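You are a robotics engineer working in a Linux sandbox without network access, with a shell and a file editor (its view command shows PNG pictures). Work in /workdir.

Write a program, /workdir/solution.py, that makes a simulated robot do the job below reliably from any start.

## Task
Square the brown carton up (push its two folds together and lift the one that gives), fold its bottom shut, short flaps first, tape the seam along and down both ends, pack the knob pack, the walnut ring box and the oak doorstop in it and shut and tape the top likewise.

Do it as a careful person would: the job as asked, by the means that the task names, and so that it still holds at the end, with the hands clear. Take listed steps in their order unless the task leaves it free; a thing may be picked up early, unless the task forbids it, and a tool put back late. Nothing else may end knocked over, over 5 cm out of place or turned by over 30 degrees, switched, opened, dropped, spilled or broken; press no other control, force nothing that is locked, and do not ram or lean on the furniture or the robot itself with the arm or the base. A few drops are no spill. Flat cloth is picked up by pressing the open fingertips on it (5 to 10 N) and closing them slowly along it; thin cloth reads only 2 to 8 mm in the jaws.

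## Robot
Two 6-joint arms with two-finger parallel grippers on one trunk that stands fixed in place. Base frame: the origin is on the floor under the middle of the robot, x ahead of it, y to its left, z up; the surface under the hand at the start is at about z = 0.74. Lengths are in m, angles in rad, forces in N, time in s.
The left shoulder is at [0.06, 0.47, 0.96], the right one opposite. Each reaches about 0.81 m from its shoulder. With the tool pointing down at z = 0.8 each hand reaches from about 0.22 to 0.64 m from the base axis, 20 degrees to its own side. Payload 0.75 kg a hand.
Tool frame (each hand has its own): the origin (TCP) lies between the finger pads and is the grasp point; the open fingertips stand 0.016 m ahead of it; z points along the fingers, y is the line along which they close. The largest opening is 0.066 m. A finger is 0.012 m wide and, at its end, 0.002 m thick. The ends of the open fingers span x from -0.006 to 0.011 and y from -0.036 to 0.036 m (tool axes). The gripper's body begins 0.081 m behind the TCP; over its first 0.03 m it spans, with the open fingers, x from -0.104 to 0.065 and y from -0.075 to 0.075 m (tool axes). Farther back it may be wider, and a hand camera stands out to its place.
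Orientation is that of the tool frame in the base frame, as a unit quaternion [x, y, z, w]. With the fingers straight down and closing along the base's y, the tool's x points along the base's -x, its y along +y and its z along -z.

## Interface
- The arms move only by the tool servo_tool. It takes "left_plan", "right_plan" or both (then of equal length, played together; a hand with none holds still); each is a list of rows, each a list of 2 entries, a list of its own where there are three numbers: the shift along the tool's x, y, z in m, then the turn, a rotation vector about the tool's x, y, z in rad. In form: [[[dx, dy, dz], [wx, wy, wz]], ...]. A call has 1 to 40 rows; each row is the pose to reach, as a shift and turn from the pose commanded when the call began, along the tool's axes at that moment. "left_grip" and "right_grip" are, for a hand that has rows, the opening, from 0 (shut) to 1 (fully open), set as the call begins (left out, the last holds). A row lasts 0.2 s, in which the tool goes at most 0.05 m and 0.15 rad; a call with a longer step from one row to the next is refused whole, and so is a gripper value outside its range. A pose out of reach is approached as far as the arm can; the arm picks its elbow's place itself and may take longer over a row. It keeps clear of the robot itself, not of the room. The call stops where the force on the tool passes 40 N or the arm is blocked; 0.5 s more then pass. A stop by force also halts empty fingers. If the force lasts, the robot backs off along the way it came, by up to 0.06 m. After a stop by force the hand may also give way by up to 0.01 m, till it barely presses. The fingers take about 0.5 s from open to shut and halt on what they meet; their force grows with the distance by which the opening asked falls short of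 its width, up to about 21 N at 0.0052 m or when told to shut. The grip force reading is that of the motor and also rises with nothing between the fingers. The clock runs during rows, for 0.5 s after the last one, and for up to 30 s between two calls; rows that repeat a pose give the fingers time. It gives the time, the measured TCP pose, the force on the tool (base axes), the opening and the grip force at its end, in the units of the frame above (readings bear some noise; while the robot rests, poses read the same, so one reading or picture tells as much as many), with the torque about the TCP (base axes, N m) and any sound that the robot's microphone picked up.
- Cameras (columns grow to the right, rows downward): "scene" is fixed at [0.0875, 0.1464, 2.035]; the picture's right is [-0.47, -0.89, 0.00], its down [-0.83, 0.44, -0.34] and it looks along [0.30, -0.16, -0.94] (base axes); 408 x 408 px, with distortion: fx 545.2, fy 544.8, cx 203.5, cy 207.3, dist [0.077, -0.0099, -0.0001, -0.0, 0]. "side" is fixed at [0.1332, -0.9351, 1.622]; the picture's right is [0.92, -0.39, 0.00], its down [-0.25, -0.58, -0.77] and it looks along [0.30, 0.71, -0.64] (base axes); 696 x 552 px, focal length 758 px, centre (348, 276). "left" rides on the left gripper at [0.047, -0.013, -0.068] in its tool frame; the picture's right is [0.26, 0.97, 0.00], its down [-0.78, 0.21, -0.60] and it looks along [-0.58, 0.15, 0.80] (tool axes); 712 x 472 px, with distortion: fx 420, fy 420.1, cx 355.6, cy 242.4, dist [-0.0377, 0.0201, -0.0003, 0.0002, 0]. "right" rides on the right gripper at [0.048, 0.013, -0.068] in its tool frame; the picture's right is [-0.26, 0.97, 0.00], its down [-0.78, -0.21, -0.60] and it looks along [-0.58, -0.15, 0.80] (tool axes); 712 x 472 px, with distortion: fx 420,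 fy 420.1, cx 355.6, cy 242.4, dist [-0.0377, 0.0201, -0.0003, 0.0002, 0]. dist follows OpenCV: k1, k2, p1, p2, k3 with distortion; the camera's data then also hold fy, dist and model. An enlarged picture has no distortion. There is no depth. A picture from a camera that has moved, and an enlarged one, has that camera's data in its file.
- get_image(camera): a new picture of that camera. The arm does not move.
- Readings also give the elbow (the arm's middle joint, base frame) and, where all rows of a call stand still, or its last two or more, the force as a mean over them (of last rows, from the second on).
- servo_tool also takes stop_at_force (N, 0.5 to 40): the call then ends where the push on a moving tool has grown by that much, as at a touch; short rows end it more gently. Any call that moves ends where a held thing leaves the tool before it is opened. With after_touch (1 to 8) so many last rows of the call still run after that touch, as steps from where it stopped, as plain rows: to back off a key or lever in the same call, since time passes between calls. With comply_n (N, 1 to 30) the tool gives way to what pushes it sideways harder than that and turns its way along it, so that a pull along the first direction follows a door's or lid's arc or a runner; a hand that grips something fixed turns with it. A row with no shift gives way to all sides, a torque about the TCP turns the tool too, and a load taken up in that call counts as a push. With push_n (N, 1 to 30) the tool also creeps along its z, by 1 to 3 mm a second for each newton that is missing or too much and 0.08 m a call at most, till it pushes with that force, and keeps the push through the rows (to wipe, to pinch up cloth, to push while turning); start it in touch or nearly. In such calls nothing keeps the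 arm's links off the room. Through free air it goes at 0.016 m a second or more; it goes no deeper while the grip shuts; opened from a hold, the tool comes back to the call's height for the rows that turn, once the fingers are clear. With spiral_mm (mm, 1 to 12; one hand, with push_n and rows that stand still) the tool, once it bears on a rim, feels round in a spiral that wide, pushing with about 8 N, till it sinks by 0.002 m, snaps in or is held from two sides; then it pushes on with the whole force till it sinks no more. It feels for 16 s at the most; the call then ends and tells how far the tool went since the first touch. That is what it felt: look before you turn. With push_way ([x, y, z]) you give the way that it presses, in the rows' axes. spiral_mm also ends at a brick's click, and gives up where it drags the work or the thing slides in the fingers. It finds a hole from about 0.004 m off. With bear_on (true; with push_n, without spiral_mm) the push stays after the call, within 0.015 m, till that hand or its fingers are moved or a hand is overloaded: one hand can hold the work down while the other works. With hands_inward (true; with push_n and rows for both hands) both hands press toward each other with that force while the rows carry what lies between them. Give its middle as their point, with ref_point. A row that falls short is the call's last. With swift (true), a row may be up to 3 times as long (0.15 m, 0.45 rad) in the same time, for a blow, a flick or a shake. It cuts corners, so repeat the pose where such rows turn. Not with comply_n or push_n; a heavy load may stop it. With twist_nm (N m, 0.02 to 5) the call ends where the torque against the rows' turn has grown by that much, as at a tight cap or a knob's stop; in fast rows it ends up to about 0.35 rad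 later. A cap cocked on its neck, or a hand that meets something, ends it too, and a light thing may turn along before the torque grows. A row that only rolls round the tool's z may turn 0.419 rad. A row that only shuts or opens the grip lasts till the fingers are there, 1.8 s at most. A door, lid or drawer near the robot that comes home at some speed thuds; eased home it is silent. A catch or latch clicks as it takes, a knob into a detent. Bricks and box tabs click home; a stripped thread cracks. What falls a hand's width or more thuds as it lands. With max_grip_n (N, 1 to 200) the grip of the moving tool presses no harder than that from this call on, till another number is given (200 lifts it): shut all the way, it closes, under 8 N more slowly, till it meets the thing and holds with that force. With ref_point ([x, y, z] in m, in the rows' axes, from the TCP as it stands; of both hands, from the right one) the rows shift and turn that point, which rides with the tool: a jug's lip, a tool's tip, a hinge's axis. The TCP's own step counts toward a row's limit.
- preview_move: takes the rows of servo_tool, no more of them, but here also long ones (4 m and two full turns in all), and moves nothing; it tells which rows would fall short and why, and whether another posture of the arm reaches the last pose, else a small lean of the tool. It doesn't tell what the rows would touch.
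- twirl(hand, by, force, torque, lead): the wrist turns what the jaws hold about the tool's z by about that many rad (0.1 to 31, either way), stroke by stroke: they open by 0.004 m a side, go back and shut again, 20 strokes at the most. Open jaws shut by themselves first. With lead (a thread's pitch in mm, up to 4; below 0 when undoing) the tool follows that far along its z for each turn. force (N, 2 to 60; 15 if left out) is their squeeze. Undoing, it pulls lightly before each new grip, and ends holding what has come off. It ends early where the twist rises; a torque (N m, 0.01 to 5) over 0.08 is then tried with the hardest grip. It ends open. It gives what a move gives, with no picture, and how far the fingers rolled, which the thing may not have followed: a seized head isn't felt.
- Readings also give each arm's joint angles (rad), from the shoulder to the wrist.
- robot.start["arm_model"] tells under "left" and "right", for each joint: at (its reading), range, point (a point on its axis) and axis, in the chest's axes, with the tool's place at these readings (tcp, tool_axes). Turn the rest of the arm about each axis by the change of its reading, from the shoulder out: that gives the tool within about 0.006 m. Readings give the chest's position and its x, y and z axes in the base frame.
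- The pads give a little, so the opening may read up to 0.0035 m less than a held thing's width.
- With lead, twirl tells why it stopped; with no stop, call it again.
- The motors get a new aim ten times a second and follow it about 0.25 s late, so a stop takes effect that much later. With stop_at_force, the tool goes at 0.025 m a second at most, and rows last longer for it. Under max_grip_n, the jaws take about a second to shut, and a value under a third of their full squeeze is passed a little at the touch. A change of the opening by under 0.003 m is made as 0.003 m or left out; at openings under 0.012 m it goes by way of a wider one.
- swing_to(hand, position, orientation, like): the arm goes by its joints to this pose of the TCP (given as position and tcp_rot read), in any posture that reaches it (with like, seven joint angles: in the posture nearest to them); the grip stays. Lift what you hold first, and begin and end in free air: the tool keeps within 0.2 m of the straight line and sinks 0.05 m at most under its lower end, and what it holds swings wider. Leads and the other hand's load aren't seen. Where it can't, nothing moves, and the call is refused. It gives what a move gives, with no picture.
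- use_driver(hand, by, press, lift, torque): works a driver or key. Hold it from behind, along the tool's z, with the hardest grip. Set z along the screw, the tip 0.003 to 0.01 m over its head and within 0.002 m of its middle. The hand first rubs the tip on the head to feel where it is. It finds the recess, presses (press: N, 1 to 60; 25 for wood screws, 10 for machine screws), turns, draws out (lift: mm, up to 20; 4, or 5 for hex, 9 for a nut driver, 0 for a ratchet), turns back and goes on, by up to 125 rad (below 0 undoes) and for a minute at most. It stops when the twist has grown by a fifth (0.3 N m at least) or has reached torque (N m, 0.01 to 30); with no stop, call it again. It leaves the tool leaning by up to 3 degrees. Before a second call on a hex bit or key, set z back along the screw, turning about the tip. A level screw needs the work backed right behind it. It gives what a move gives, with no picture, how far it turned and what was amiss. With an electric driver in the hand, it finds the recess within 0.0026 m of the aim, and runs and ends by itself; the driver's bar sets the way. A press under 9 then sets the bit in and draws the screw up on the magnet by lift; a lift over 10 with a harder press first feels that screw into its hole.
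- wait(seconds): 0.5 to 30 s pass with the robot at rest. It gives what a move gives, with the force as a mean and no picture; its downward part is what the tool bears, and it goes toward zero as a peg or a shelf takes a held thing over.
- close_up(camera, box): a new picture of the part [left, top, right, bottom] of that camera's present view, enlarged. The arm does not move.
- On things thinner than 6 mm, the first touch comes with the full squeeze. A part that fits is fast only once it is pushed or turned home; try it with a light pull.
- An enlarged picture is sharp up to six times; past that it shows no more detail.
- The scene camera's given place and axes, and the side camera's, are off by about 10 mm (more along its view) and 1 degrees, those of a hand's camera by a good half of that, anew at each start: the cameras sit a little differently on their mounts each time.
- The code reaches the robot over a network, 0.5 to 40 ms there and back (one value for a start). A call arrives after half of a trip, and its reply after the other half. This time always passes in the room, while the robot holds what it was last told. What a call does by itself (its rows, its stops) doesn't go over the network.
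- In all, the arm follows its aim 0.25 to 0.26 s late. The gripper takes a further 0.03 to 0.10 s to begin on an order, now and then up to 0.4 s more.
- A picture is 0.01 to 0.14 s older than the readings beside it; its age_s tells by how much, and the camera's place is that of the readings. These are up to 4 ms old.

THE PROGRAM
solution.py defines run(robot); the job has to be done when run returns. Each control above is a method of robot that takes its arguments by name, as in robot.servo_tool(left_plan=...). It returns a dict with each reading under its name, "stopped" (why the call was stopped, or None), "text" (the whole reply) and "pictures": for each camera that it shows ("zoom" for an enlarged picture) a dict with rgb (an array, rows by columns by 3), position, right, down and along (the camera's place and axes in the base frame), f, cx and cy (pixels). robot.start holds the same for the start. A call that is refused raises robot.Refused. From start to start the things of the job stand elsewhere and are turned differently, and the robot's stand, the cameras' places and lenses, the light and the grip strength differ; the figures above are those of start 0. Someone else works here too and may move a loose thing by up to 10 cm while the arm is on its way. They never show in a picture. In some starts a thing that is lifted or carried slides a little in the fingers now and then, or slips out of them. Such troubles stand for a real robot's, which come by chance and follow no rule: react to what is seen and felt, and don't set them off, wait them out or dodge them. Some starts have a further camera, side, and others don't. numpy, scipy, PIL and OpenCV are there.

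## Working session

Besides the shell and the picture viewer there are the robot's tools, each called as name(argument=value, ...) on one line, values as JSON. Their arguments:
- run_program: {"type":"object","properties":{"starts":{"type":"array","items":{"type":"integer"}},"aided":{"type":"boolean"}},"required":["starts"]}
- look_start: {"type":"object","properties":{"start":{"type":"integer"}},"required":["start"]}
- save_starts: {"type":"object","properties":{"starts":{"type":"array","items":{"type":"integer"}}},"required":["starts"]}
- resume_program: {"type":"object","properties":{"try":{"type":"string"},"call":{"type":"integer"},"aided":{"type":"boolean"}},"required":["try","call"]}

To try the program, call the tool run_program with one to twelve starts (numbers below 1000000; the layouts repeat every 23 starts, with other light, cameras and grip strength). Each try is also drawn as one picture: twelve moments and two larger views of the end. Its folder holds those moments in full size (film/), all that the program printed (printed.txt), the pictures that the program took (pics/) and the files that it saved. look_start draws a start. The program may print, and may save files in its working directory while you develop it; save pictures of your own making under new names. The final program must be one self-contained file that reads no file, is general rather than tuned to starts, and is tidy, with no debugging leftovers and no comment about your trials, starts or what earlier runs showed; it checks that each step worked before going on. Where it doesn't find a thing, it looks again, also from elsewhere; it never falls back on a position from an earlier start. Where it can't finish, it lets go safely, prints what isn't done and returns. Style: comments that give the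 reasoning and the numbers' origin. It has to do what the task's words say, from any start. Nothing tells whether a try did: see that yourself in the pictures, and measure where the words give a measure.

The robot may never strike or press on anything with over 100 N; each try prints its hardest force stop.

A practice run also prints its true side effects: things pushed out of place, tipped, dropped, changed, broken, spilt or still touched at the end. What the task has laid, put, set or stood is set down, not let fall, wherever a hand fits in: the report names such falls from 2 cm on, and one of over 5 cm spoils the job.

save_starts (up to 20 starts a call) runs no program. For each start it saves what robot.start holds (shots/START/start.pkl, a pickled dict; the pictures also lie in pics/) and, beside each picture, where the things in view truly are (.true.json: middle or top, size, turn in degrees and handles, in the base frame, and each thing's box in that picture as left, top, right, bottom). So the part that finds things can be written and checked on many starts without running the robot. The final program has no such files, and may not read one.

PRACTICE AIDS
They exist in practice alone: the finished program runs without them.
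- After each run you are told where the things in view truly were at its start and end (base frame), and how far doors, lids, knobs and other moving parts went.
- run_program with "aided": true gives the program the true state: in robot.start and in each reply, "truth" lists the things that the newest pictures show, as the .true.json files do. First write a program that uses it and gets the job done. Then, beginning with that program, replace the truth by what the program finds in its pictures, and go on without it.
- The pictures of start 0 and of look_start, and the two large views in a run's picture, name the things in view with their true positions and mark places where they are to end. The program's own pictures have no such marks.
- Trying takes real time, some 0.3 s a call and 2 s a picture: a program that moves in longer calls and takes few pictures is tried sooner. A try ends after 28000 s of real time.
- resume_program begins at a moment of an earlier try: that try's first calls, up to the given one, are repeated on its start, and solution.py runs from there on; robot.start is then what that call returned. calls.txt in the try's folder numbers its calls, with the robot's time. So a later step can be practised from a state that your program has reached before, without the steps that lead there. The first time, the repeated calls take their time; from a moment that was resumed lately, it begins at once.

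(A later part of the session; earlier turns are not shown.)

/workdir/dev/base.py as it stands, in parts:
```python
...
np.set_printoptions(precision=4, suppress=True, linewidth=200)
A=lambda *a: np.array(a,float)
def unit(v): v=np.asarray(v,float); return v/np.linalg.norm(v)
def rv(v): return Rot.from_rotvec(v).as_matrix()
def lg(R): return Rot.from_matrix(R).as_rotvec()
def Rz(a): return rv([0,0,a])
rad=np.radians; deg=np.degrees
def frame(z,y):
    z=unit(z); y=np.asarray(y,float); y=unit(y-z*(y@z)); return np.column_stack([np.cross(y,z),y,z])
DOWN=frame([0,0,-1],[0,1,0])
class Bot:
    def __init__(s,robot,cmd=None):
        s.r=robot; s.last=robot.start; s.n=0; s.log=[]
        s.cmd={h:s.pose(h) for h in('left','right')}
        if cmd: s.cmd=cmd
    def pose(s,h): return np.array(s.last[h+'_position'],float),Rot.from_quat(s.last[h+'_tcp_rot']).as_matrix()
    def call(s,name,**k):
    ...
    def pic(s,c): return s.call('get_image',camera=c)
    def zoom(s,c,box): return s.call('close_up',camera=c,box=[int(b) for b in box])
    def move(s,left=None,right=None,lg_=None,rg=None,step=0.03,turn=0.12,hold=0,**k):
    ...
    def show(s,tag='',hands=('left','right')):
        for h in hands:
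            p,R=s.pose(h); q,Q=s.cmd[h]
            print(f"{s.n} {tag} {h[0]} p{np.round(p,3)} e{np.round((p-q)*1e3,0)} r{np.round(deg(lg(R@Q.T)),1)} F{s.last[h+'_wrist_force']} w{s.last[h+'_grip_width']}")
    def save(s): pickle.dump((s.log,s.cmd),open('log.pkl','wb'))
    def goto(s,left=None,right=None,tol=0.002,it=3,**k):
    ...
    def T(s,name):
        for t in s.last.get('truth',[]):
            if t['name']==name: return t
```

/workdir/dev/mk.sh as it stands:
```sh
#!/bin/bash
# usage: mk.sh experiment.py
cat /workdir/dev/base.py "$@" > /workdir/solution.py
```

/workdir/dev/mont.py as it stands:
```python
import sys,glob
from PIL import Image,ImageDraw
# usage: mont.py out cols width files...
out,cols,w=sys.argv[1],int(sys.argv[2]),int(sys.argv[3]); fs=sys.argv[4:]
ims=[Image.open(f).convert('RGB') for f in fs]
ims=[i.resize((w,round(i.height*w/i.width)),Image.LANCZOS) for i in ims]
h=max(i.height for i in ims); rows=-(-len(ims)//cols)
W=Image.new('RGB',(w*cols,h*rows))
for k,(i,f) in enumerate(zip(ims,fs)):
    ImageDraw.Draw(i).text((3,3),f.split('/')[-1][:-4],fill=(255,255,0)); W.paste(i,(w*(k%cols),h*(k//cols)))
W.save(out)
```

View /workdir/dev/m.png

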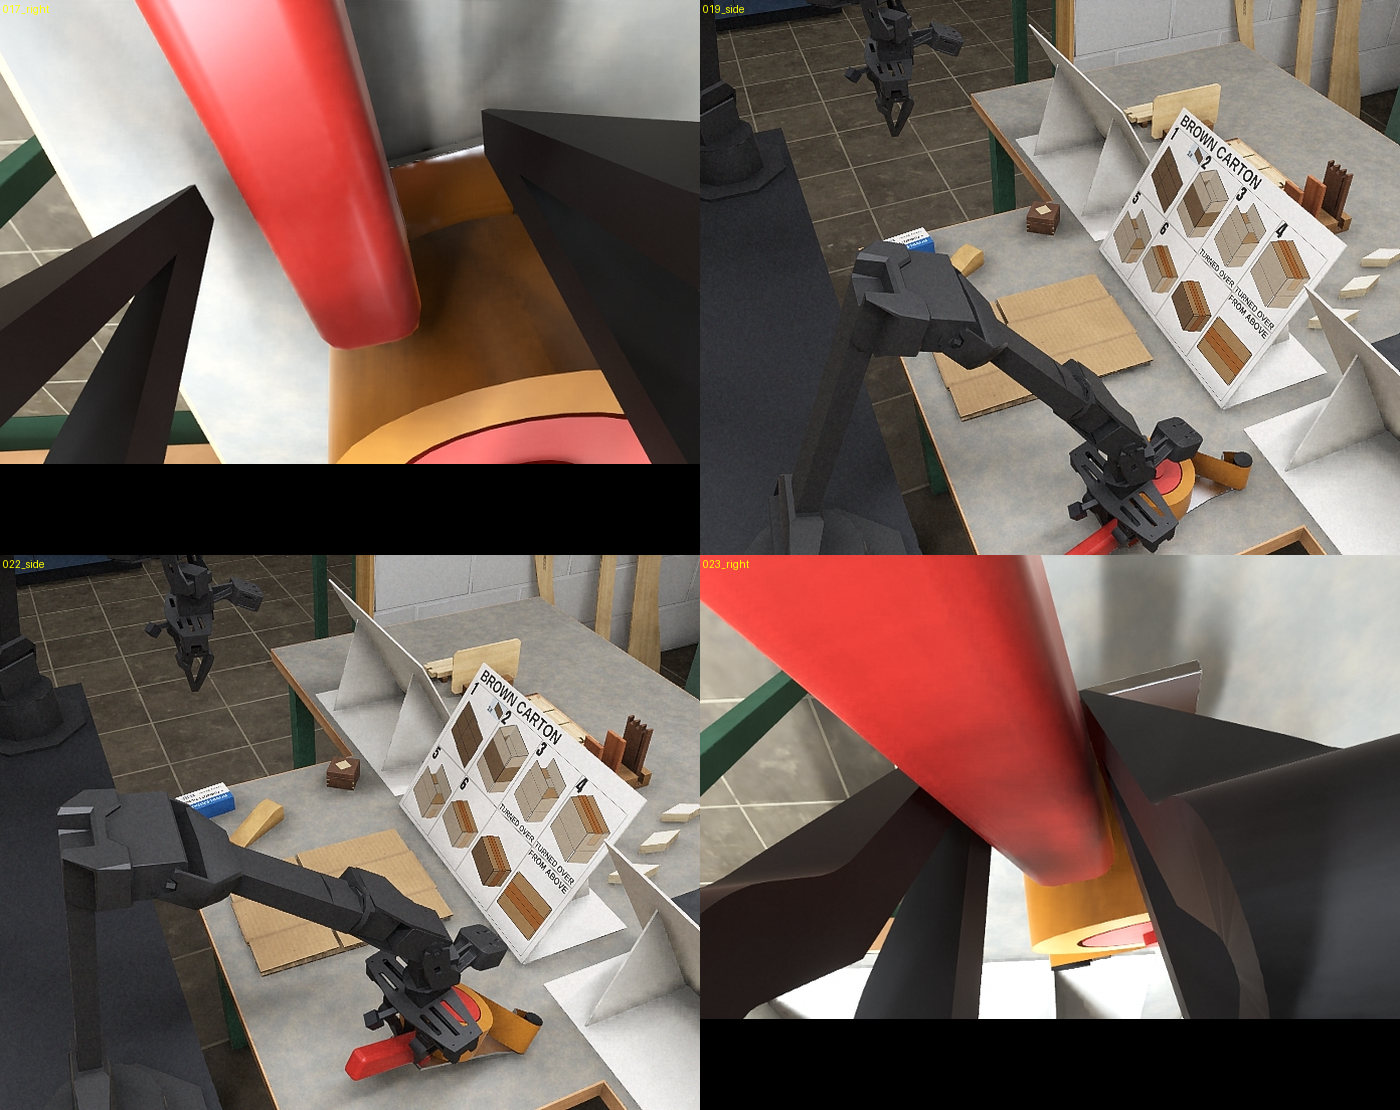

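```bash
cd /workdir; cat > dev/e3.py <<'E'
def run(robot):
    b=Bot(robot)
    G=Rz(rad(14)); c0=A(0.455,-0.46,0.74)
    al=rad(42)
    R=G@frame([np.cos(al),0,-np.sin(al)],[0,1,0]); g=c0+G@A(-0.09,-0.017,0.024)
    b.move(right=(g+A(0,0,0.12),G@DOWN))
    b.goto(right=(g+A(0,0,0.07),R)); b.show('pre',['right']); b.pic('side')
    b.goto(right=(g,R),step=0.015); b.show('at',['right']); b.pic('right')
    b.move(right=b.cmd['right'],rg=0,hold=4); b.show('grip',['right']); print(b.last['right_grasp_force']); print(b.T('red tape gun'))
    b.move(right=(b.cmd['right'][0]+A(0.02,0,0.10),None),step=0.01,hold=3); b.show('lift',['right']); print(b.T('red tape gun')); print(b.last['right_torque'])
    b.pic('side'); b.pic('right')
    b.move(right=(b.cmd['right'][0]+A(0,0,0.15),None),step=0.01,hold=3); b.show('lift',['right']); print(b.T('red tape gun')); print(b.last['right_torque'])
    b.pic('side'); b.pic('right')
    b.save()
E
dev/mk.sh dev/e3.py
```

```text
(no output)
```

run_program(starts=[0], aided=true)

```text
start 0: the program ran to its end; ended at 19 s after 16 calls; force stops 0; side effects: parcel gun is still touched; picture: runs/006_start0/film.png
truly, at the start (base frame, m): brown carton middle [0.391, -0.112, 0.742], turned -2.0 degrees; knob pack middle [0.325, 0.195, 0.756], turned -173.0 degrees; brown carton inside top [0.39, -0.154, 0.808], turned -2.0 degrees; walnut ring box middle [0.596, 0.178, 0.759], turned -127.0 degrees; oak doorstop middle [0.393, 0.102, 0.757], turned 30.0 degrees; brown carton left bottom flap middle [0.359, -0.188, 0.748], turned to 0.0 degrees (shut 90.0, open 0.0); brown carton front bottom flap middle [0.388, -0.193, 0.742], turned to 0.0 degrees (shut 90.0, open 0.0); brown carton left wall middle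 [0.361, -0.111, 0.748], turned to 2.0 degrees (shut 90.0, open 0.0); brown carton back bottom flap middle [0.518, -0.197, 0.75], turned to 0.0 degrees (shut 90.0, open 0.0); brown carton left top flap middle [0.364, -0.033, 0.748], turned to 0.0 degrees (shut 90.0, open 0.0); brown carton back wall middle [0.521, -0.116, 0.75], turned to 178.0 degrees (shut 90.0, open 0.0); brown carton front top flap middle [0.394, -0.03, 0.742], turned to 0.0 degrees (shut 90.0, open 0.0); brown carton right bottom flap middle [0.549, -0.194, 0.744], turned to -0.0 degrees (shut 90.0, open 0.0); brown carton back top flap middle [0.524, -0.035, 0.75], turned to 0.0 degrees (shut 90.0, open 0.0); red tape gun middle [0.455, -0.46, 0.769], turned 14.0 degrees; carton leaflet middle [0.754, -0.148, 0.873], turned -90.0 degrees
truly, at the end (base frame, m): brown carton middle [0.391, -0.112, 0.742], turned -2.0 degrees; knob pack middle [0.325, 0.195, 0.756], turned -173.0 degrees; brown carton inside top [0.39, -0.154, 0.808], turned -2.0 degrees; walnut ring box middle [0.596, 0.178, 0.759], turned -127.0 degrees; oak doorstop middle [0.393, 0.102, 0.757], turned 30.0 degrees; red tape gun middle [0.426, -0.499, 0.915], turned 17.0 degrees; brown carton left top flap middle [0.364, -0.033, 0.748], turned to 0.0 degrees (shut 90.0, open 0.0); brown carton front top flap middle [0.394, -0.03, 0.742], turned to 0.0 degrees (shut 90.0, open 0.0); brown carton left wall middle [0.361, -0.111, 0.748], turned to 2.0 degrees (shut 90.0, open 0.0); brown carton back top flap middle [0.524, -0.035, 0.75], turned to 0.0 degrees (shut 90.0, open 0.0); parquetry leaflet middle [0.761, -0.61, 0.873], turned 90.0 degrees; brown carton front bottom flap middle [0.388, -0.193, 0.742], turned to 0.0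 degrees (shut 90.0, open 0.0); brown carton left bottom flap middle [0.359, -0.188, 0.748], turned to 0.0 degrees (shut 90.0, open 0.0); brown carton back wall middle [0.521, -0.116, 0.75], turned to 178.0 degrees (shut 90.0, open 0.0); brown carton back bottom flap middle [0.518, -0.197, 0.75], turned to 0.0 degrees (shut 90.0, open 0.0)
truly, parts that move: brown carton left bottom flap turns from 90 (shut) to 0 (open) degrees: 0 at the start, 0 to 0 on the way, 0 at the end; brown carton front bottom flap turns from 90 (shut) to 0 (open) degrees: 0 at the start, 0 to 0 on the way, 0 at the end; brown carton left wall turns from 90 (shut) to 0 (open) degrees: 2 at the start, 2 to 2 on the way, 2 at the end; brown carton back bottom flap turns from 90 (shut) to 0 (open) degrees: 0 at the start, 0 to 0 on the way, 0 at the end; brown carton left top flap turns from 90 (shut) to 0 (open) degrees: 0 at the start, 0 to 0 on the way, 0 at the end; brown carton back wall turns from 90 (shut) to 0 (open) degrees: 178 at the start, 178 to 178 on the way, 178 at the end; brown carton front top flap turns from 90 (shut) to 0 (open) degrees: 0 at the start, 0 to 0 on the way, 0 at the end; brown carton right bottom flap turns from 90 (shut) to 0 (open) degrees: -0 at the start, -0 to -0 on the way, -0 at the end
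3 pre r p[ 0.372 -0.498  0.834] e[3. 6. 2.] r[ 0.9 -0.7  0.2] F[1.3, 0.9, 2.5] w0.066
8 at r p[ 0.374 -0.494  0.782] e[ 4. 14. 83.] r[4.8 2.5 0.4] F[-2.8, 2.5, 2.3] w0.066
10 grip r p[ 0.374 -0.494  0.782] e[ 4. 14. 82.] r[4.9 2.3 0.5] F[-0.1, 0.9, 1.1] w0.0221
21.3
{'name': 'red tape gun', 'centre': [0.455, -0.462, 0.769], 'size': [0.307, 0.125, 0.058], 'yaw': 15.0, 'tilt': 0, 'foot_top_z': [0.74, 0.798], 'handles': [[0.37, -0.503, 0.769]]}
11 lift r p[ 0.392 -0.504  0.871] e[ 2.  4. 72.] r[4.6 3.6 0.2] F[-0.7, -0.8, -5.0] w0.0218
{'name': 'red tape gun', 'centre': [0.474, -0.482, 0.823], 'size': [0.307, 0.125, 0.058], 'yaw': 11.0, 'tilt': 23, 'foot_top_z': [0.737, 0.91], 'handles': [[0.393, -0.516, 0.859]]}
[-0.12, 0.06, 0.04]
14 lift r p[ 0.399 -0.514  1.015] e[ 9. -6. 65.] r[5.1 4.2 0.9] F[1.5, -0.4, -8.1] w0.0218
{'name': 'red tape gun', 'centre': [0.426, -0.499, 0.915], 'size': [0.307, 0.125, 0.058], 'yaw': 17.0, 'tilt': 75, 'foot_top_z': [0.758, 1.072], 'handles': [[0.407, -0.522, 1.005]]}
[-0.1, 0.08, -0.03]
```

```bash
cd /workdir; cat > dev/lastm.sh <<'E'
#!/bin/bash
# usage: lastm.sh n cols width [pattern]
d=$(ls -d /workdir/runs/* | tail -1)
python3 /workdir/dev/mont.py /workdir/dev/m.png $2 $3 $(ls $d/pics/*${4}.png | grep -v /000_ | tail -$1)
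E
chmod +x dev/lastm.sh; dev/lastm.sh 6 3 520
```

```text
(no output)
```

View /workdir/dev/m.png

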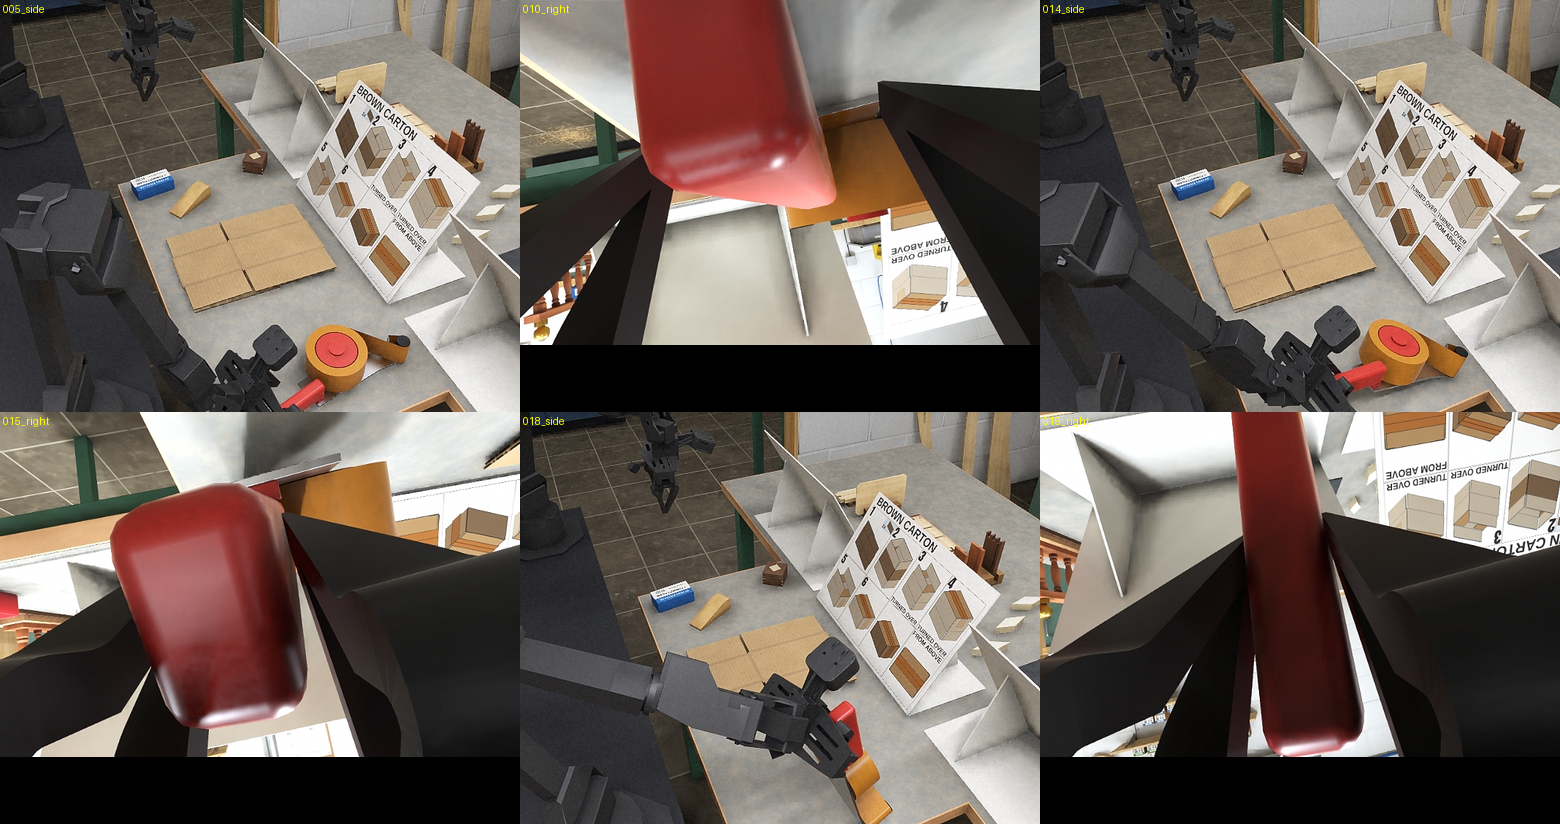

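```bash
cd /workdir; cat >> dev/base.py <<'E'
    def gun(s,tag=''):
        t=s.T('red tape gun')
        if t: print('   gun',tag,t['centre'],t['handles'][0],'yaw',t['yaw'],'tilt',t['tilt'],t['foot_top_z'],'tq',s.last['right_torque'],'w',s.last['right_grip_width'])
    def zoomat(s,cam,P,size):
        c=s.cams[cam]; Q=np.asarray(P)-c['position']; d=Q@c['along']
        u=c['cx']+c['f']*(Q@c['right'])/d; v=c['cy']+c['f']*(Q@c['down'])/d; H,W=c['rgb'].shape[:2]; r=c['f']*size/d/2
        rx=r*W/H
        u=np.clip(u,rx,W-rx); v=np.clip(v,r,H-r)
        return s.zoom(cam,[u-rx,v-r,u+rx,v+r])
E
sed -i 's/s.r=robot; s.last=robot.start;/s.r=robot; s.cams=pickle.load(open(f"\/workdir\/shots\/{START}\/start.pkl","rb"))["pictures"]; s.last=robot.start;/; s/^A=lambda/START=0\nA=lambda/' dev/base.py
cat > dev/e4.py <<'E'
def run(robot):
    b=Bot(robot)
    G=Rz(rad(14)); c0=A(0.455,-0.46,0.74)
    R=G@DOWN; g=c0+G@A(-0.094,-0.017,0.029)
    b.goto(right=(g+A(0,0,0.07),R),it=1)
    b.goto(right=(g,R),step=0.015,it=2); b.show('at',['right'])
    b.move(right=b.cmd['right'],rg=0,hold=4); b.show('grip',['right']); b.gun()
    p=b.cmd['right'][0]
    b.move(right=[(p+G@A(0.24*(1-np.cos(a)),0,0.24*np.sin(a)),R) for a in np.linspace(0.1,1.0,10)]+[(p+G@A(0.13,0,0.32),R)],step=0.02,hold=3); b.show('lift',['right']); b.gun()
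    b.pic('side'); b.pic('right')
    b.move(right=b.cmd['right'],rg=0,hold=10,max_grip_n=7); b.gun('loose')
    b.move(right=b.cmd['right'],rg=0,hold=4,max_grip_n=200); b.gun('tight')
    R=Rz(rad(-90))@DOWN
    b.goto(right=(A(0.53,-0.30,1.04),R)); b.show('over',['right']); b.gun()
    b.pic('side'); b.pic('right')
    b.save()
E
dev/mk.sh dev/e4.py
```

```text
(no output)
```

run_program(starts=[0], aided=true)

```text
start 0: the program ran to its end; ended at 27 s after 17 calls; force stops 0; side effects: parcel gun is still touched; picture: runs/007_start0/film.png
truly, at the start (base frame, m): brown carton middle [0.391, -0.112, 0.742], turned -2.0 degrees; knob pack middle [0.325, 0.195, 0.756], turned -173.0 degrees; brown carton inside top [0.39, -0.154, 0.808], turned -2.0 degrees; walnut ring box middle [0.596, 0.178, 0.759], turned -127.0 degrees; oak doorstop middle [0.393, 0.102, 0.757], turned 30.0 degrees; brown carton left bottom flap middle [0.359, -0.188, 0.748], turned to 0.0 degrees (shut 90.0, open 0.0); brown carton front bottom flap middle [0.388, -0.193, 0.742], turned to 0.0 degrees (shut 90.0, open 0.0); brown carton left wall middle [0.361, -0.111, 0.748], turned to 2.0 degrees (shut 90.0, open 0.0); brown carton back bottom flap middle [0.518, -0.197, 0.75], turned to 0.0 degrees (shut 90.0, open 0.0); brown carton left top flap middle [0.364, -0.033, 0.748], turned to 0.0 degrees (shut 90.0, open 0.0); brown carton back wall middle [0.521, -0.116, 0.75], turned to 178.0 degrees (shut 90.0, open 0.0); brown carton front top flap middle [0.394, -0.03, 0.742], turned to 0.0 degrees (shut 90.0, open 0.0); brown carton right bottom flap middle [0.549, -0.194, 0.744], turned to -0.0 degrees (shut 90.0, open 0.0); brown carton back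 top flap middle [0.524, -0.035, 0.75], turned to 0.0 degrees (shut 90.0, open 0.0); red tape gun middle [0.455, -0.46, 0.769], turned 14.0 degrees; carton leaflet middle [0.754, -0.148, 0.873], turned -90.0 degrees
truly, at the end (base frame, m): brown carton middle [0.391, -0.112, 0.742], turned -2.0 degrees; knob pack middle [0.325, 0.195, 0.756], turned -173.0 degrees; brown carton inside top [0.39, -0.154, 0.808], turned -2.0 degrees; walnut ring box middle [0.596, 0.178, 0.759], turned -127.0 degrees; oak doorstop middle [0.393, 0.102, 0.757], turned 30.0 degrees; red tape gun middle [0.549, -0.288, 0.921], turned 82.0 degrees; brown carton back bottom flap middle [0.518, -0.197, 0.75], turned to 0.0 degrees (shut 90.0, open 0.0); brown carton back wall middle [0.521, -0.116, 0.75], turned to 178.0 degrees (shut 90.0, open 0.0); carton leaflet middle [0.754, -0.148, 0.873], turned -90.0 degrees; brown carton front bottom flap middle [0.388, -0.193, 0.742], turned to 0.0 degrees (shut 90.0, open 0.0); brown carton left bottom flap middle [0.359, -0.188, 0.748], turned to 0.0 degrees (shut 90.0, open 0.0); brown carton left top flap middle [0.364, -0.033, 0.748], turned to 0.0 degrees (shut 90.0, open 0.0); brown carton front top flap middle [0.394, -0.03, 0.742], turned to 0.0 degrees (shut 90.0, open 0.0); brown carton left wall middle [0.361, -0.111, 0.748], turned to 2.0 degrees (shut 90.0, open 0.0); brown carton back top flap middle [0.524, -0.035, 0.75], turned to 0.0 degrees (shut 90.0, open 0.0)
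truly, parts that move: brown carton left bottom flap turns from 90 (shut) to 0 (open) degrees: 0 at the start, 0 to 0 on the way, 0 at the end; brown carton front bottom flap turns from 90 (shut) to 0 (open) degrees: 0 at the start, 0 to 0 on the way, 0 at the end; brown carton left wall turns from 90 (shut) to 0 (open) degrees: 2 at the start, 2 to 2 on the way, 2 at the end; brown carton back bottom flap turns from 90 (shut) to 0 (open) degrees: 0 at the start, 0 to 0 on the way, 0 at the end; brown carton left top flap turns from 90 (shut) to 0 (open) degrees: 0 at the start, 0 to 0 on the way, 0 at the end; brown carton back wall turns from 90 (shut) to 0 (open) degrees: 178 at the start, 178 to 178 on the way, 178 at the end; brown carton front top flap turns from 90 (shut) to 0 (open) degrees: 0 at the start, 0 to 0 on the way, 0 at the end; brown carton right bottom flap turns from 90 (shut) to 0 (open) degrees: -0 at the start, -0 to -0 on the way, -0 at the end
5 at r p[ 0.368 -0.498  0.768] e[5. 7. 2.] r[ 1.2 -0.7  0.6] F[1.3, -0.3, 2.1] w0.066
6 grip r p[ 0.366 -0.499  0.768] e[3. 6. 2.] r[ 1.  -0.6  0.4] F[1.3, 0.4, 3.1] w0.0221
   gun  [0.455, -0.461, 0.769] [0.369, -0.501, 0.769] yaw 15.0 tilt 0 [0.74, 0.798] tq [0.24, -0.01, 0.13] w 0.0221
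7 lift r p[ 0.486 -0.477  1.079] e[-3. -3. -7.] r[ 0.7  1.1 -0.3] F[-7.2, -1.3, -7.3] w0.0218
   gun  [0.498, -0.452, 0.971] [0.495, -0.473, 1.064] yaw 35.0 tilt 85 [0.814, 1.128] tq [-0.13, 0.03, 0.06] w 0.0218
   gun loose [0.483, -0.456, 0.963] [0.494, -0.473, 1.056] yaw 175.0 tilt 94 [0.806, 1.12] tq [-0.13, -0.06, -0.06] w 0.0221
   gun tight [0.484, -0.456, 0.963] [0.495, -0.473, 1.056] yaw 175.0 tilt 94 [0.806, 1.119] tq [-0.04, 0.03, 0.08] w 0.0218
15 over r p[ 0.531 -0.299  1.038] e[  3.  -2. -14.] r[-0.2  1.9 -0.5] F[5.5, 1.6, -4.0] w0.0218
   gun  [0.549, -0.288, 0.921] [0.53, -0.302, 1.013] yaw 82.0 tilt 99 [0.763, 1.078] tq [-0.01, 0.07, -0.02] w 0.0218
```

```bash
cd /workdir; dev/lastm.sh 4 2 600
```

```text
(no output)
```

View /workdir/dev/m.png

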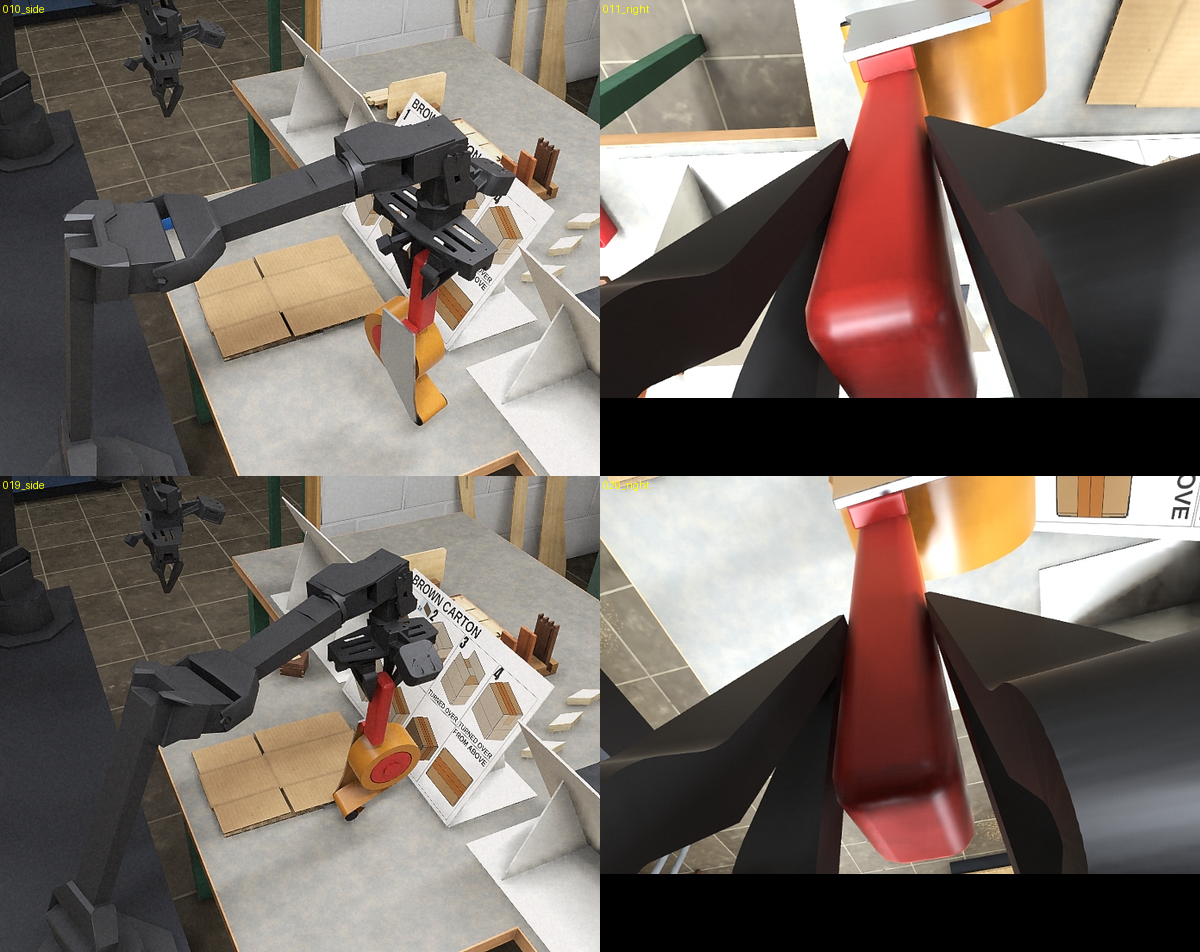

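```bash
cd /workdir; python3 - <<'E'
s=open('dev/base.py').read()
s=s.replace("def __init__(s,robot,cmd=None):","def __init__(s,robot,res=None):")
s=s.replace("        if cmd: s.cmd=cmd\n","""        s.cmds={}
        if res:
            d=pickle.load(open(f'/workdir/runs/{res[0]}/log.pkl','rb')); s.n=res[1]
            if len(d)>2: s.cmds={k:v for k,v in d[2].items() if k<=s.n}; s.cmd=dict(s.cmds[max(s.cmds)])
            else: s.cmd=d[1]; s.cmds[s.n]=dict(s.cmd)
""")
s=s.replace("                break\n        return r\n    def show","                s.cmds[s.n]=dict(s.cmd); break\n            s.cmds[s.n]=dict(s.cmd)\n        return r\n    def show")
s=s.replace("pickle.dump((s.log,s.cmd),","pickle.dump((s.log,s.cmd,s.cmds),")
open('dev/base.py','w').write(s)
E
cat > dev/e5.py <<'E'
def run(robot):
    b=Bot(robot,('007_start0',17))
    def d(*v,**k):
        r=b.move(right=(b.cmd['right'][0]+A(*v),None),**k); b.show(str(v),['right']); b.gun()
        if 'sound' in r['text']: print([l for l in r['text'].split('\n') if 'sound' in l])
    Z=lambda: b.zoomat('side',(0.47,-0.29,0.79),0.25)
    b.pic('side')
    d(0,0,-0.025,step=0.005,hold=2); Z()
    d(0,0,-0.012,step=0.005,hold=2)
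    d(-0.04,0,0,step=0.005,hold=2); Z()
    d(-0.06,0,0,step=0.005,hold=2); Z()
    d(0,0,0.05,step=0.005,hold=2); Z()
    b.save()
E
dev/mk.sh dev/e5.py
```

```text
(no output)
```

resume_program(try="007_start0", call=17, aided=true)

```text
start 0: the program ran to its end; ended at 39 s after 10 calls; force stops 0; side effects: parcel gun is still touched; picture: runs/008_start0/film.png
truly, at the start (base frame, m): brown carton middle [0.391, -0.112, 0.742], turned -2.0 degrees; knob pack middle [0.325, 0.195, 0.756], turned -173.0 degrees; brown carton inside top [0.39, -0.154, 0.808], turned -2.0 degrees; walnut ring box middle [0.596, 0.178, 0.759], turned -127.0 degrees; oak doorstop middle [0.393, 0.102, 0.757], turned 30.0 degrees; brown carton left bottom flap middle [0.359, -0.188, 0.748], turned to 0.0 degrees (shut 90.0, open 0.0); brown carton front bottom flap middle [0.388, -0.193, 0.742], turned to 0.0 degrees (shut 90.0, open 0.0); brown carton left wall middle [0.361, -0.111, 0.748], turned to 2.0 degrees (shut 90.0, open 0.0); brown carton back bottom flap middle [0.518, -0.197, 0.75], turned to 0.0 degrees (shut 90.0, open 0.0); brown carton left top flap middle [0.364, -0.033, 0.748], turned to 0.0 degrees (shut 90.0, open 0.0); brown carton back wall middle [0.521, -0.116, 0.75], turned to 178.0 degrees (shut 90.0, open 0.0); brown carton front top flap middle [0.394, -0.03, 0.742], turned to 0.0 degrees (shut 90.0, open 0.0); brown carton right bottom flap middle [0.549, -0.194, 0.744], turned to -0.0 degrees (shut 90.0, open 0.0); brown carton back top flap middle [0.524, -0.035, 0.75], turned to 0.0 degrees (shut 90.0, open 0.0); red tape gun middle [0.455, -0.46, 0.769], turned 14.0 degrees; carton leaflet middle [0.754, -0.148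, 0.873], turned -90.0 degrees
truly, at the end (base frame, m): brown carton middle [0.391, -0.112, 0.742], turned -2.0 degrees; knob pack middle [0.325, 0.195, 0.756], turned -173.0 degrees; brown carton inside top [0.39, -0.154, 0.808], turned -2.0 degrees; walnut ring box middle [0.596, 0.178, 0.759], turned -127.0 degrees; oak doorstop middle [0.393, 0.102, 0.757], turned 30.0 degrees; red tape gun middle [0.443, -0.288, 0.934], turned 90.0 degrees; brown carton front bottom flap middle [0.388, -0.193, 0.742], turned to 0.0 degrees (shut 90.0, open 0.0); brown carton left bottom flap middle [0.359, -0.188, 0.748], turned to 0.0 degrees (shut 90.0, open 0.0); brown carton back bottom flap middle [0.518, -0.197, 0.75], turned to 0.0 degrees (shut 90.0, open 0.0); brown carton right bottom flap middle [0.549, -0.194, 0.744], turned to -0.0 degrees (shut 90.0, open 0.0); brown carton left top flap middle [0.364, -0.033, 0.748], turned to 0.0 degrees (shut 90.0, open 0.0); brown carton left wall middle [0.361, -0.111, 0.748], turned to 2.0 degrees (shut 90.0, open 0.0); brown carton front top flap middle [0.394, -0.03, 0.742], turned to 0.0 degrees (shut 90.0, open 0.0); brown carton back wall middle [0.521, -0.116, 0.75], turned to 178.0 degrees (shut 90.0, open 0.0); brown carton back top flap middle [0.524, -0.035, 0.75], turned to 0.0 degrees (shut 90.0, open 0.0); carton leaflet middle [0.754, -0.148, 0.873], turned -90.0 degrees
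truly, parts that move: brown carton left bottom flap turns from 90 (shut) to 0 (open) degrees: 0 at the start, 0 to 0 on the way, 0 at the end; brown carton front bottom flap turns from 90 (shut) to 0 (open) degrees: 0 at the start, 0 to 0 on the way, 0 at the end; brown carton left wall turns from 90 (shut) to 0 (open) degrees: 2 at the start, 2 to 2 on the way, 2 at the end; brown carton back bottom flap turns from 90 (shut) to 0 (open) degrees: 0 at the start, 0 to 0 on the way, 0 at the end; brown carton left top flap turns from 90 (shut) to 0 (open) degrees: 0 at the start, 0 to 0 on the way, 0 at the end; brown carton back wall turns from 90 (shut) to 0 (open) degrees: 178 at the start, 178 to 178 on the way, 178 at the end; brown carton front top flap turns from 90 (shut) to 0 (open) degrees: 0 at the start, 0 to 0 on the way, 0 at the end; brown carton right bottom flap turns from 90 (shut) to 0 (open) degrees: -0 at the start, -0 to -0 on the way, -0 at the end
19 (0, 0, -0.025) r p[ 0.531 -0.299  1.012] e[  3.  -1. -15.] r[-0.4  2.  -0.6] F[10.3, 3.9, -1.3] w0.0218
   gun  [0.55, -0.288, 0.895] [0.531, -0.302, 0.987] yaw 83.0 tilt 99 [0.738, 1.052] tq [-0.14, 0.18, -0.07] w 0.0218
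21 (0, 0, -0.012) r p[ 0.531 -0.299  1.012] e[ 3. -1. -3.] r[ 0.2  0.7 -0.4] F[7.0, 2.4, 6.0] w0.0218
   gun  [0.55, -0.287, 0.895] [0.53, -0.301, 0.987] yaw 80.0 tilt 99 [0.738, 1.053] tq [-0.09, 0.47, -0.02] w 0.0218
22 (-0.04, 0, 0) r p[ 0.492 -0.3    1.012] e[ 4. -2. -3.] r[ 0.3  0.5 -0.2] F[7.0, 2.2, 4.0] w0.0218
   gun  [0.511, -0.288, 0.896] [0.491, -0.302, 0.987] yaw 79.0 tilt 99 [0.738, 1.053] tq [-0.01, 0.16, 0.04] w 0.0218
24 (-0.06, 0, 0) r p[ 0.431 -0.299  1.012] e[ 3. -1. -3.] r[ 0.3  0.7 -0.2] F[5.6, 2.5, 1.7] w0.0218
   gun  [0.45, -0.285, 0.895] [0.43, -0.3, 0.987] yaw 81.0 tilt 99 [0.738, 1.053] tq [0.04, 0.16, 0.02] w 0.0218
26 (0, 0, 0.05) r p[ 0.428 -0.3    1.051] e[  0.  -2. -14.] r[-0.5  2.1 -0.2] F[-0.8, 0.1, -6.8] w0.0218
   gun  [0.443, -0.288, 0.934] [0.426, -0.301, 1.027] yaw 90.0 tilt 98 [0.778, 1.09] tq [-0.01, 0.07, 0.01] w 0.0218
```

```bash
cd /workdir; dev/lastm.sh 4 2 600
```

```text
(no output)
```

View /workdir/dev/m.png

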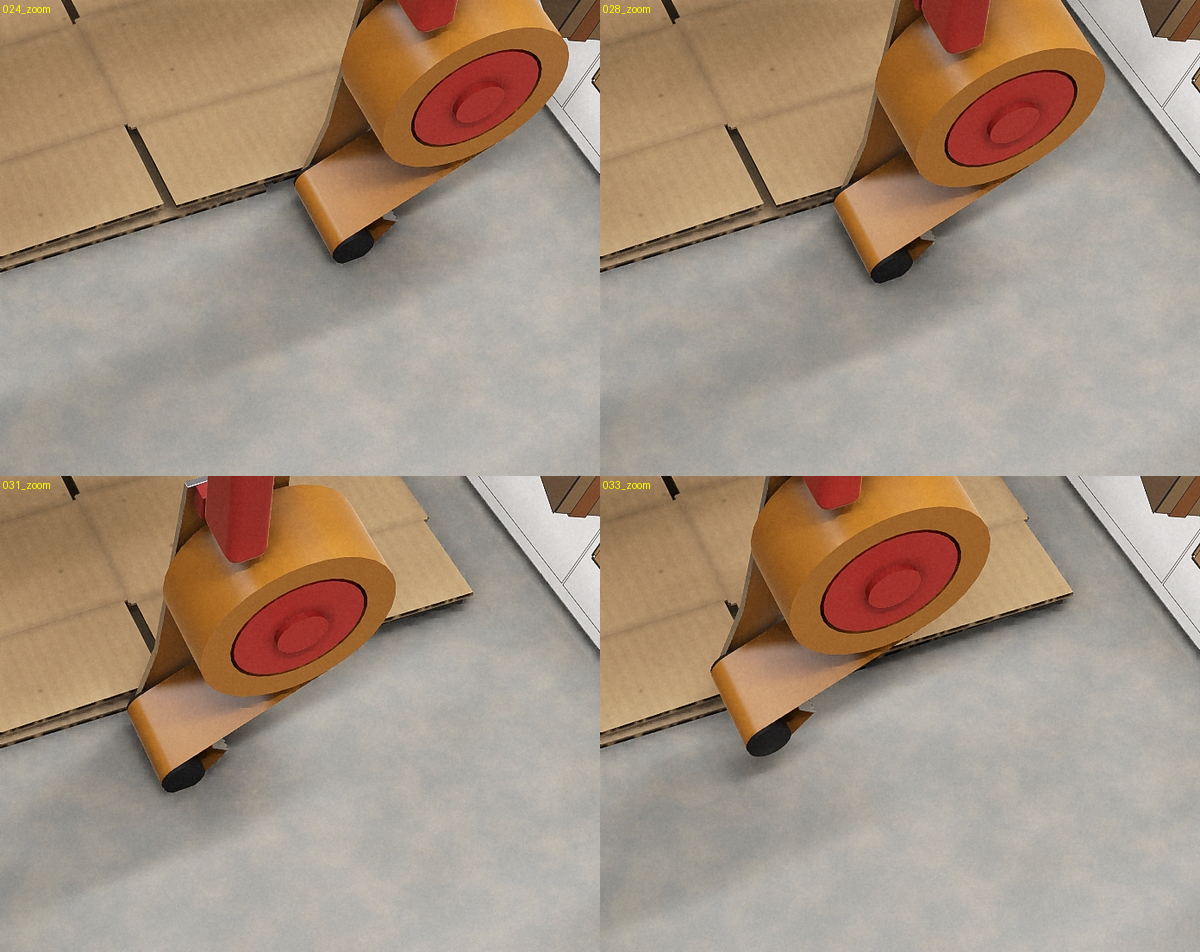

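```bash
cd /workdir; cat > dev/e5.py <<'E'
def run(robot):
    b=Bot(robot,('007_start0',17))
    def d(*v,**k):
        r=b.move(right=(b.cmd['right'][0]+A(*v),None),**k); b.show(str(v),['right']); b.gun(); print('   ',b.T('brown carton')['centre'])
        if 'sound' in r['text']: print([l for l in r['text'].split('\n') if 'sound' in l])
    Z=lambda: b.zoomat('side',(0.49,-0.115,0.79),0.25)
    b.move(right=(b.cmd['right'][0]+A(0,0,0.02),None))
    b.move(right=(b.cmd['right'][0]+A(0.06,0.185,0),rv([-0.15,0,0])@b.cmd['right'][1]))
    b.pic('side')
    d(0,0,-0.03,step=0.005,hold=2)
    d(0,0,-0.012,step=0.005,hold=2); Z()
    d(-0.04,0,0,step=0.005,hold=2); Z()
    d(-0.06,0,0,step=0.005,hold=2); Z()
    d(0,0,0.05,step=0.005,hold=2); Z()
    b.save()
E
dev/mk.sh dev/e5.py
```

```text
(no output)
```

resume_program(try="007_start0", call=17, aided=true)

```text
start 0: the program ran to its end; ended at 41 s after 12 calls; force stops 0; side effects: parcel gun is still touched; picture: runs/009_start0/film.png
truly, at the start (base frame, m): brown carton middle [0.391, -0.112, 0.742], turned -2.0 degrees; knob pack middle [0.325, 0.195, 0.756], turned -173.0 degrees; brown carton inside top [0.39, -0.154, 0.808], turned -2.0 degrees; walnut ring box middle [0.596, 0.178, 0.759], turned -127.0 degrees; oak doorstop middle [0.393, 0.102, 0.757], turned 30.0 degrees; brown carton left bottom flap middle [0.359, -0.188, 0.748], turned to 0.0 degrees (shut 90.0, open 0.0); brown carton front bottom flap middle [0.388, -0.193, 0.742], turned to 0.0 degrees (shut 90.0, open 0.0); brown carton left wall middle [0.361, -0.111, 0.748], turned to 2.0 degrees (shut 90.0, open 0.0); brown carton back bottom flap middle [0.518, -0.197, 0.75], turned to 0.0 degrees (shut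 90.0, open 0.0); brown carton left top flap middle [0.364, -0.033, 0.748], turned to 0.0 degrees (shut 90.0, open 0.0); brown carton back wall middle [0.521, -0.116, 0.75], turned to 178.0 degrees (shut 90.0, open 0.0); brown carton front top flap middle [0.394, -0.03, 0.742], turned to 0.0 degrees (shut 90.0, open 0.0); brown carton right bottom flap middle [0.549, -0.194, 0.744], turned to -0.0 degrees (shut 90.0, open 0.0); brown carton back top flap middle [0.524, -0.035, 0.75], turned to 0.0 degrees (shut 90.0, open 0.0); red tape gun middle [0.455, -0.46, 0.769], turned 14.0 degrees; carton leaflet middle [0.754, -0.148, 0.873], turned -90.0 degrees
truly, at the end (base frame, m): brown carton middle [0.391, -0.112, 0.742], turned -2.0 degrees; knob pack middle [0.325, 0.195, 0.756], turned -173.0 degrees; brown carton inside top [0.39, -0.154, 0.809], turned -2.0 degrees; walnut ring box middle [0.596, 0.178, 0.759], turned -127.0 degrees; oak doorstop middle [0.393, 0.102, 0.757], turned 30.0 degrees; red tape gun middle [0.453, -0.251, 0.947], turned 86.0 degrees; brown carton back bottom flap middle [0.518, -0.197, 0.75], turned to 0.6 degrees (shut 90.0, open 0.0); brown carton front bottom flap middle [0.388, -0.193, 0.742], turned to -0.0 degrees (shut 90.0, open 0.0); brown carton left bottom flap middle [0.359, -0.188, 0.748], turned to 0.5 degrees (shut 90.0, open 0.0); brown carton right bottom flap middle [0.549, -0.194, 0.744], turned to -0.1 degrees (shut 90.0, open 0.0); brown carton left top flap middle [0.364, -0.033, 0.748], turned to 0.0 degrees (shut 90.0, open 0.0); brown carton back wall middle [0.521, -0.116, 0.75], turned to 178.0 degrees (shut 90.0, open 0.0); brown carton left wall middle [0.361, -0.111, 0.748], turned to 2.0 degrees (shut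 90.0, open 0.0); brown carton front top flap middle [0.394, -0.03, 0.742], turned to 0.0 degrees (shut 90.0, open 0.0); brown carton back top flap middle [0.524, -0.035, 0.75], turned to 0.0 degrees (shut 90.0, open 0.0); carton leaflet middle [0.754, -0.148, 0.873], turned -90.0 degrees
truly, parts that move: brown carton left bottom flap turns from 90 (shut) to 0 (open) degrees: 0 at the start, 0 to 0.5 on the way, 0.5 at the end; brown carton front bottom flap turns from 90 (shut) to 0 (open) degrees: 0 at the start, 0 to 0 on the way, -0 at the end; brown carton left wall turns from 90 (shut) to 0 (open) degrees: 2 at the start, 2 to 2 on the way, 2 at the end; brown carton back bottom flap turns from 90 (shut) to 0 (open) degrees: 0 at the start, 0 to 0.6 on the way, 0.6 at the end; brown carton left top flap turns from 90 (shut) to 0 (open) degrees: 0 at the start, 0 to 0 on the way, 0 at the end; brown carton back wall turns from 90 (shut) to 0 (open) degrees: 178 at the start, 178 to 178 on the way, 178 at the end; brown carton front top flap turns from 90 (shut) to 0 (open) degrees: 0 at the start, 0 to 0 on the way, 0 at the end; brown carton right bottom flap turns from 90 (shut) to 0 (open) degrees: -0 at the start, -0.1 to -0 on the way, -0.1 at the end
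21 (0, 0, -0.03) r p[ 0.543 -0.26   1.024] e[ -45. -147.  -18.] r[ 6.5  1.9 -0.1] F[12.4, 4.8, -0.9] w0.0218
   gun  [0.559, -0.252, 0.906] [0.541, -0.263, 0.999] yaw 84.0 tilt 97 [0.75, 1.063] tq [-0.07, 0.17, 0.06] w 0.0218
    [0.391, -0.112, 0.742]
22 (0, 0, -0.012) r p[ 0.542 -0.26   1.02 ] e[ -46. -147.  -10.] r[ 6.8  1.4 -0.1] F[10.5, 2.8, 2.8] w0.0218
   gun  [0.56, -0.251, 0.902] [0.541, -0.263, 0.995] yaw 80.0 tilt 97 [0.745, 1.06] tq [-0.12, 0.41, 0.05] w 0.0218
    [0.391, -0.112, 0.745]
24 (-0.04, 0, 0) r p[ 0.503 -0.26   1.02 ] e[ -45. -148.  -10.] r[ 6.8  0.9 -0.3] F[7.9, 3.2, 2.0] w0.0218
   gun  [0.522, -0.251, 0.903] [0.502, -0.263, 0.996] yaw 78.0 tilt 97 [0.746, 1.061] tq [-0.04, 0.15, -0.01] w 0.0218
    [0.391, -0.112, 0.742]
26 (-0.06, 0, 0) r p[ 0.441 -0.258  1.02 ] e[ -47. -145.  -10.] r[ 6.7  1.2 -0. ] F[5.9, 2.7, -0.5] w0.0218
   gun  [0.459, -0.248, 0.903] [0.439, -0.259, 0.995] yaw 80.0 tilt 97 [0.746, 1.06] tq [-0.01, 0.17, 0.09] w 0.0218
    [0.391, -0.112, 0.742]
28 (0, 0, 0.05) r p[ 0.437 -0.26   1.065] e[ -51. -148.  -15.] r[6.3 1.9 0.1] F[-0.7, 0.4, -6.8] w0.0218
   gun  [0.453, -0.251, 0.947] [0.435, -0.262, 1.04] yaw 86.0 tilt 97 [0.791, 1.103] tq [-0.03, 0.01, -0.05] w 0.0218
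    [0.391, -0.112, 0.742]
```

```bash
cd /workdir; dev/lastm.sh 4 2 600
```

```text
(no output)
```

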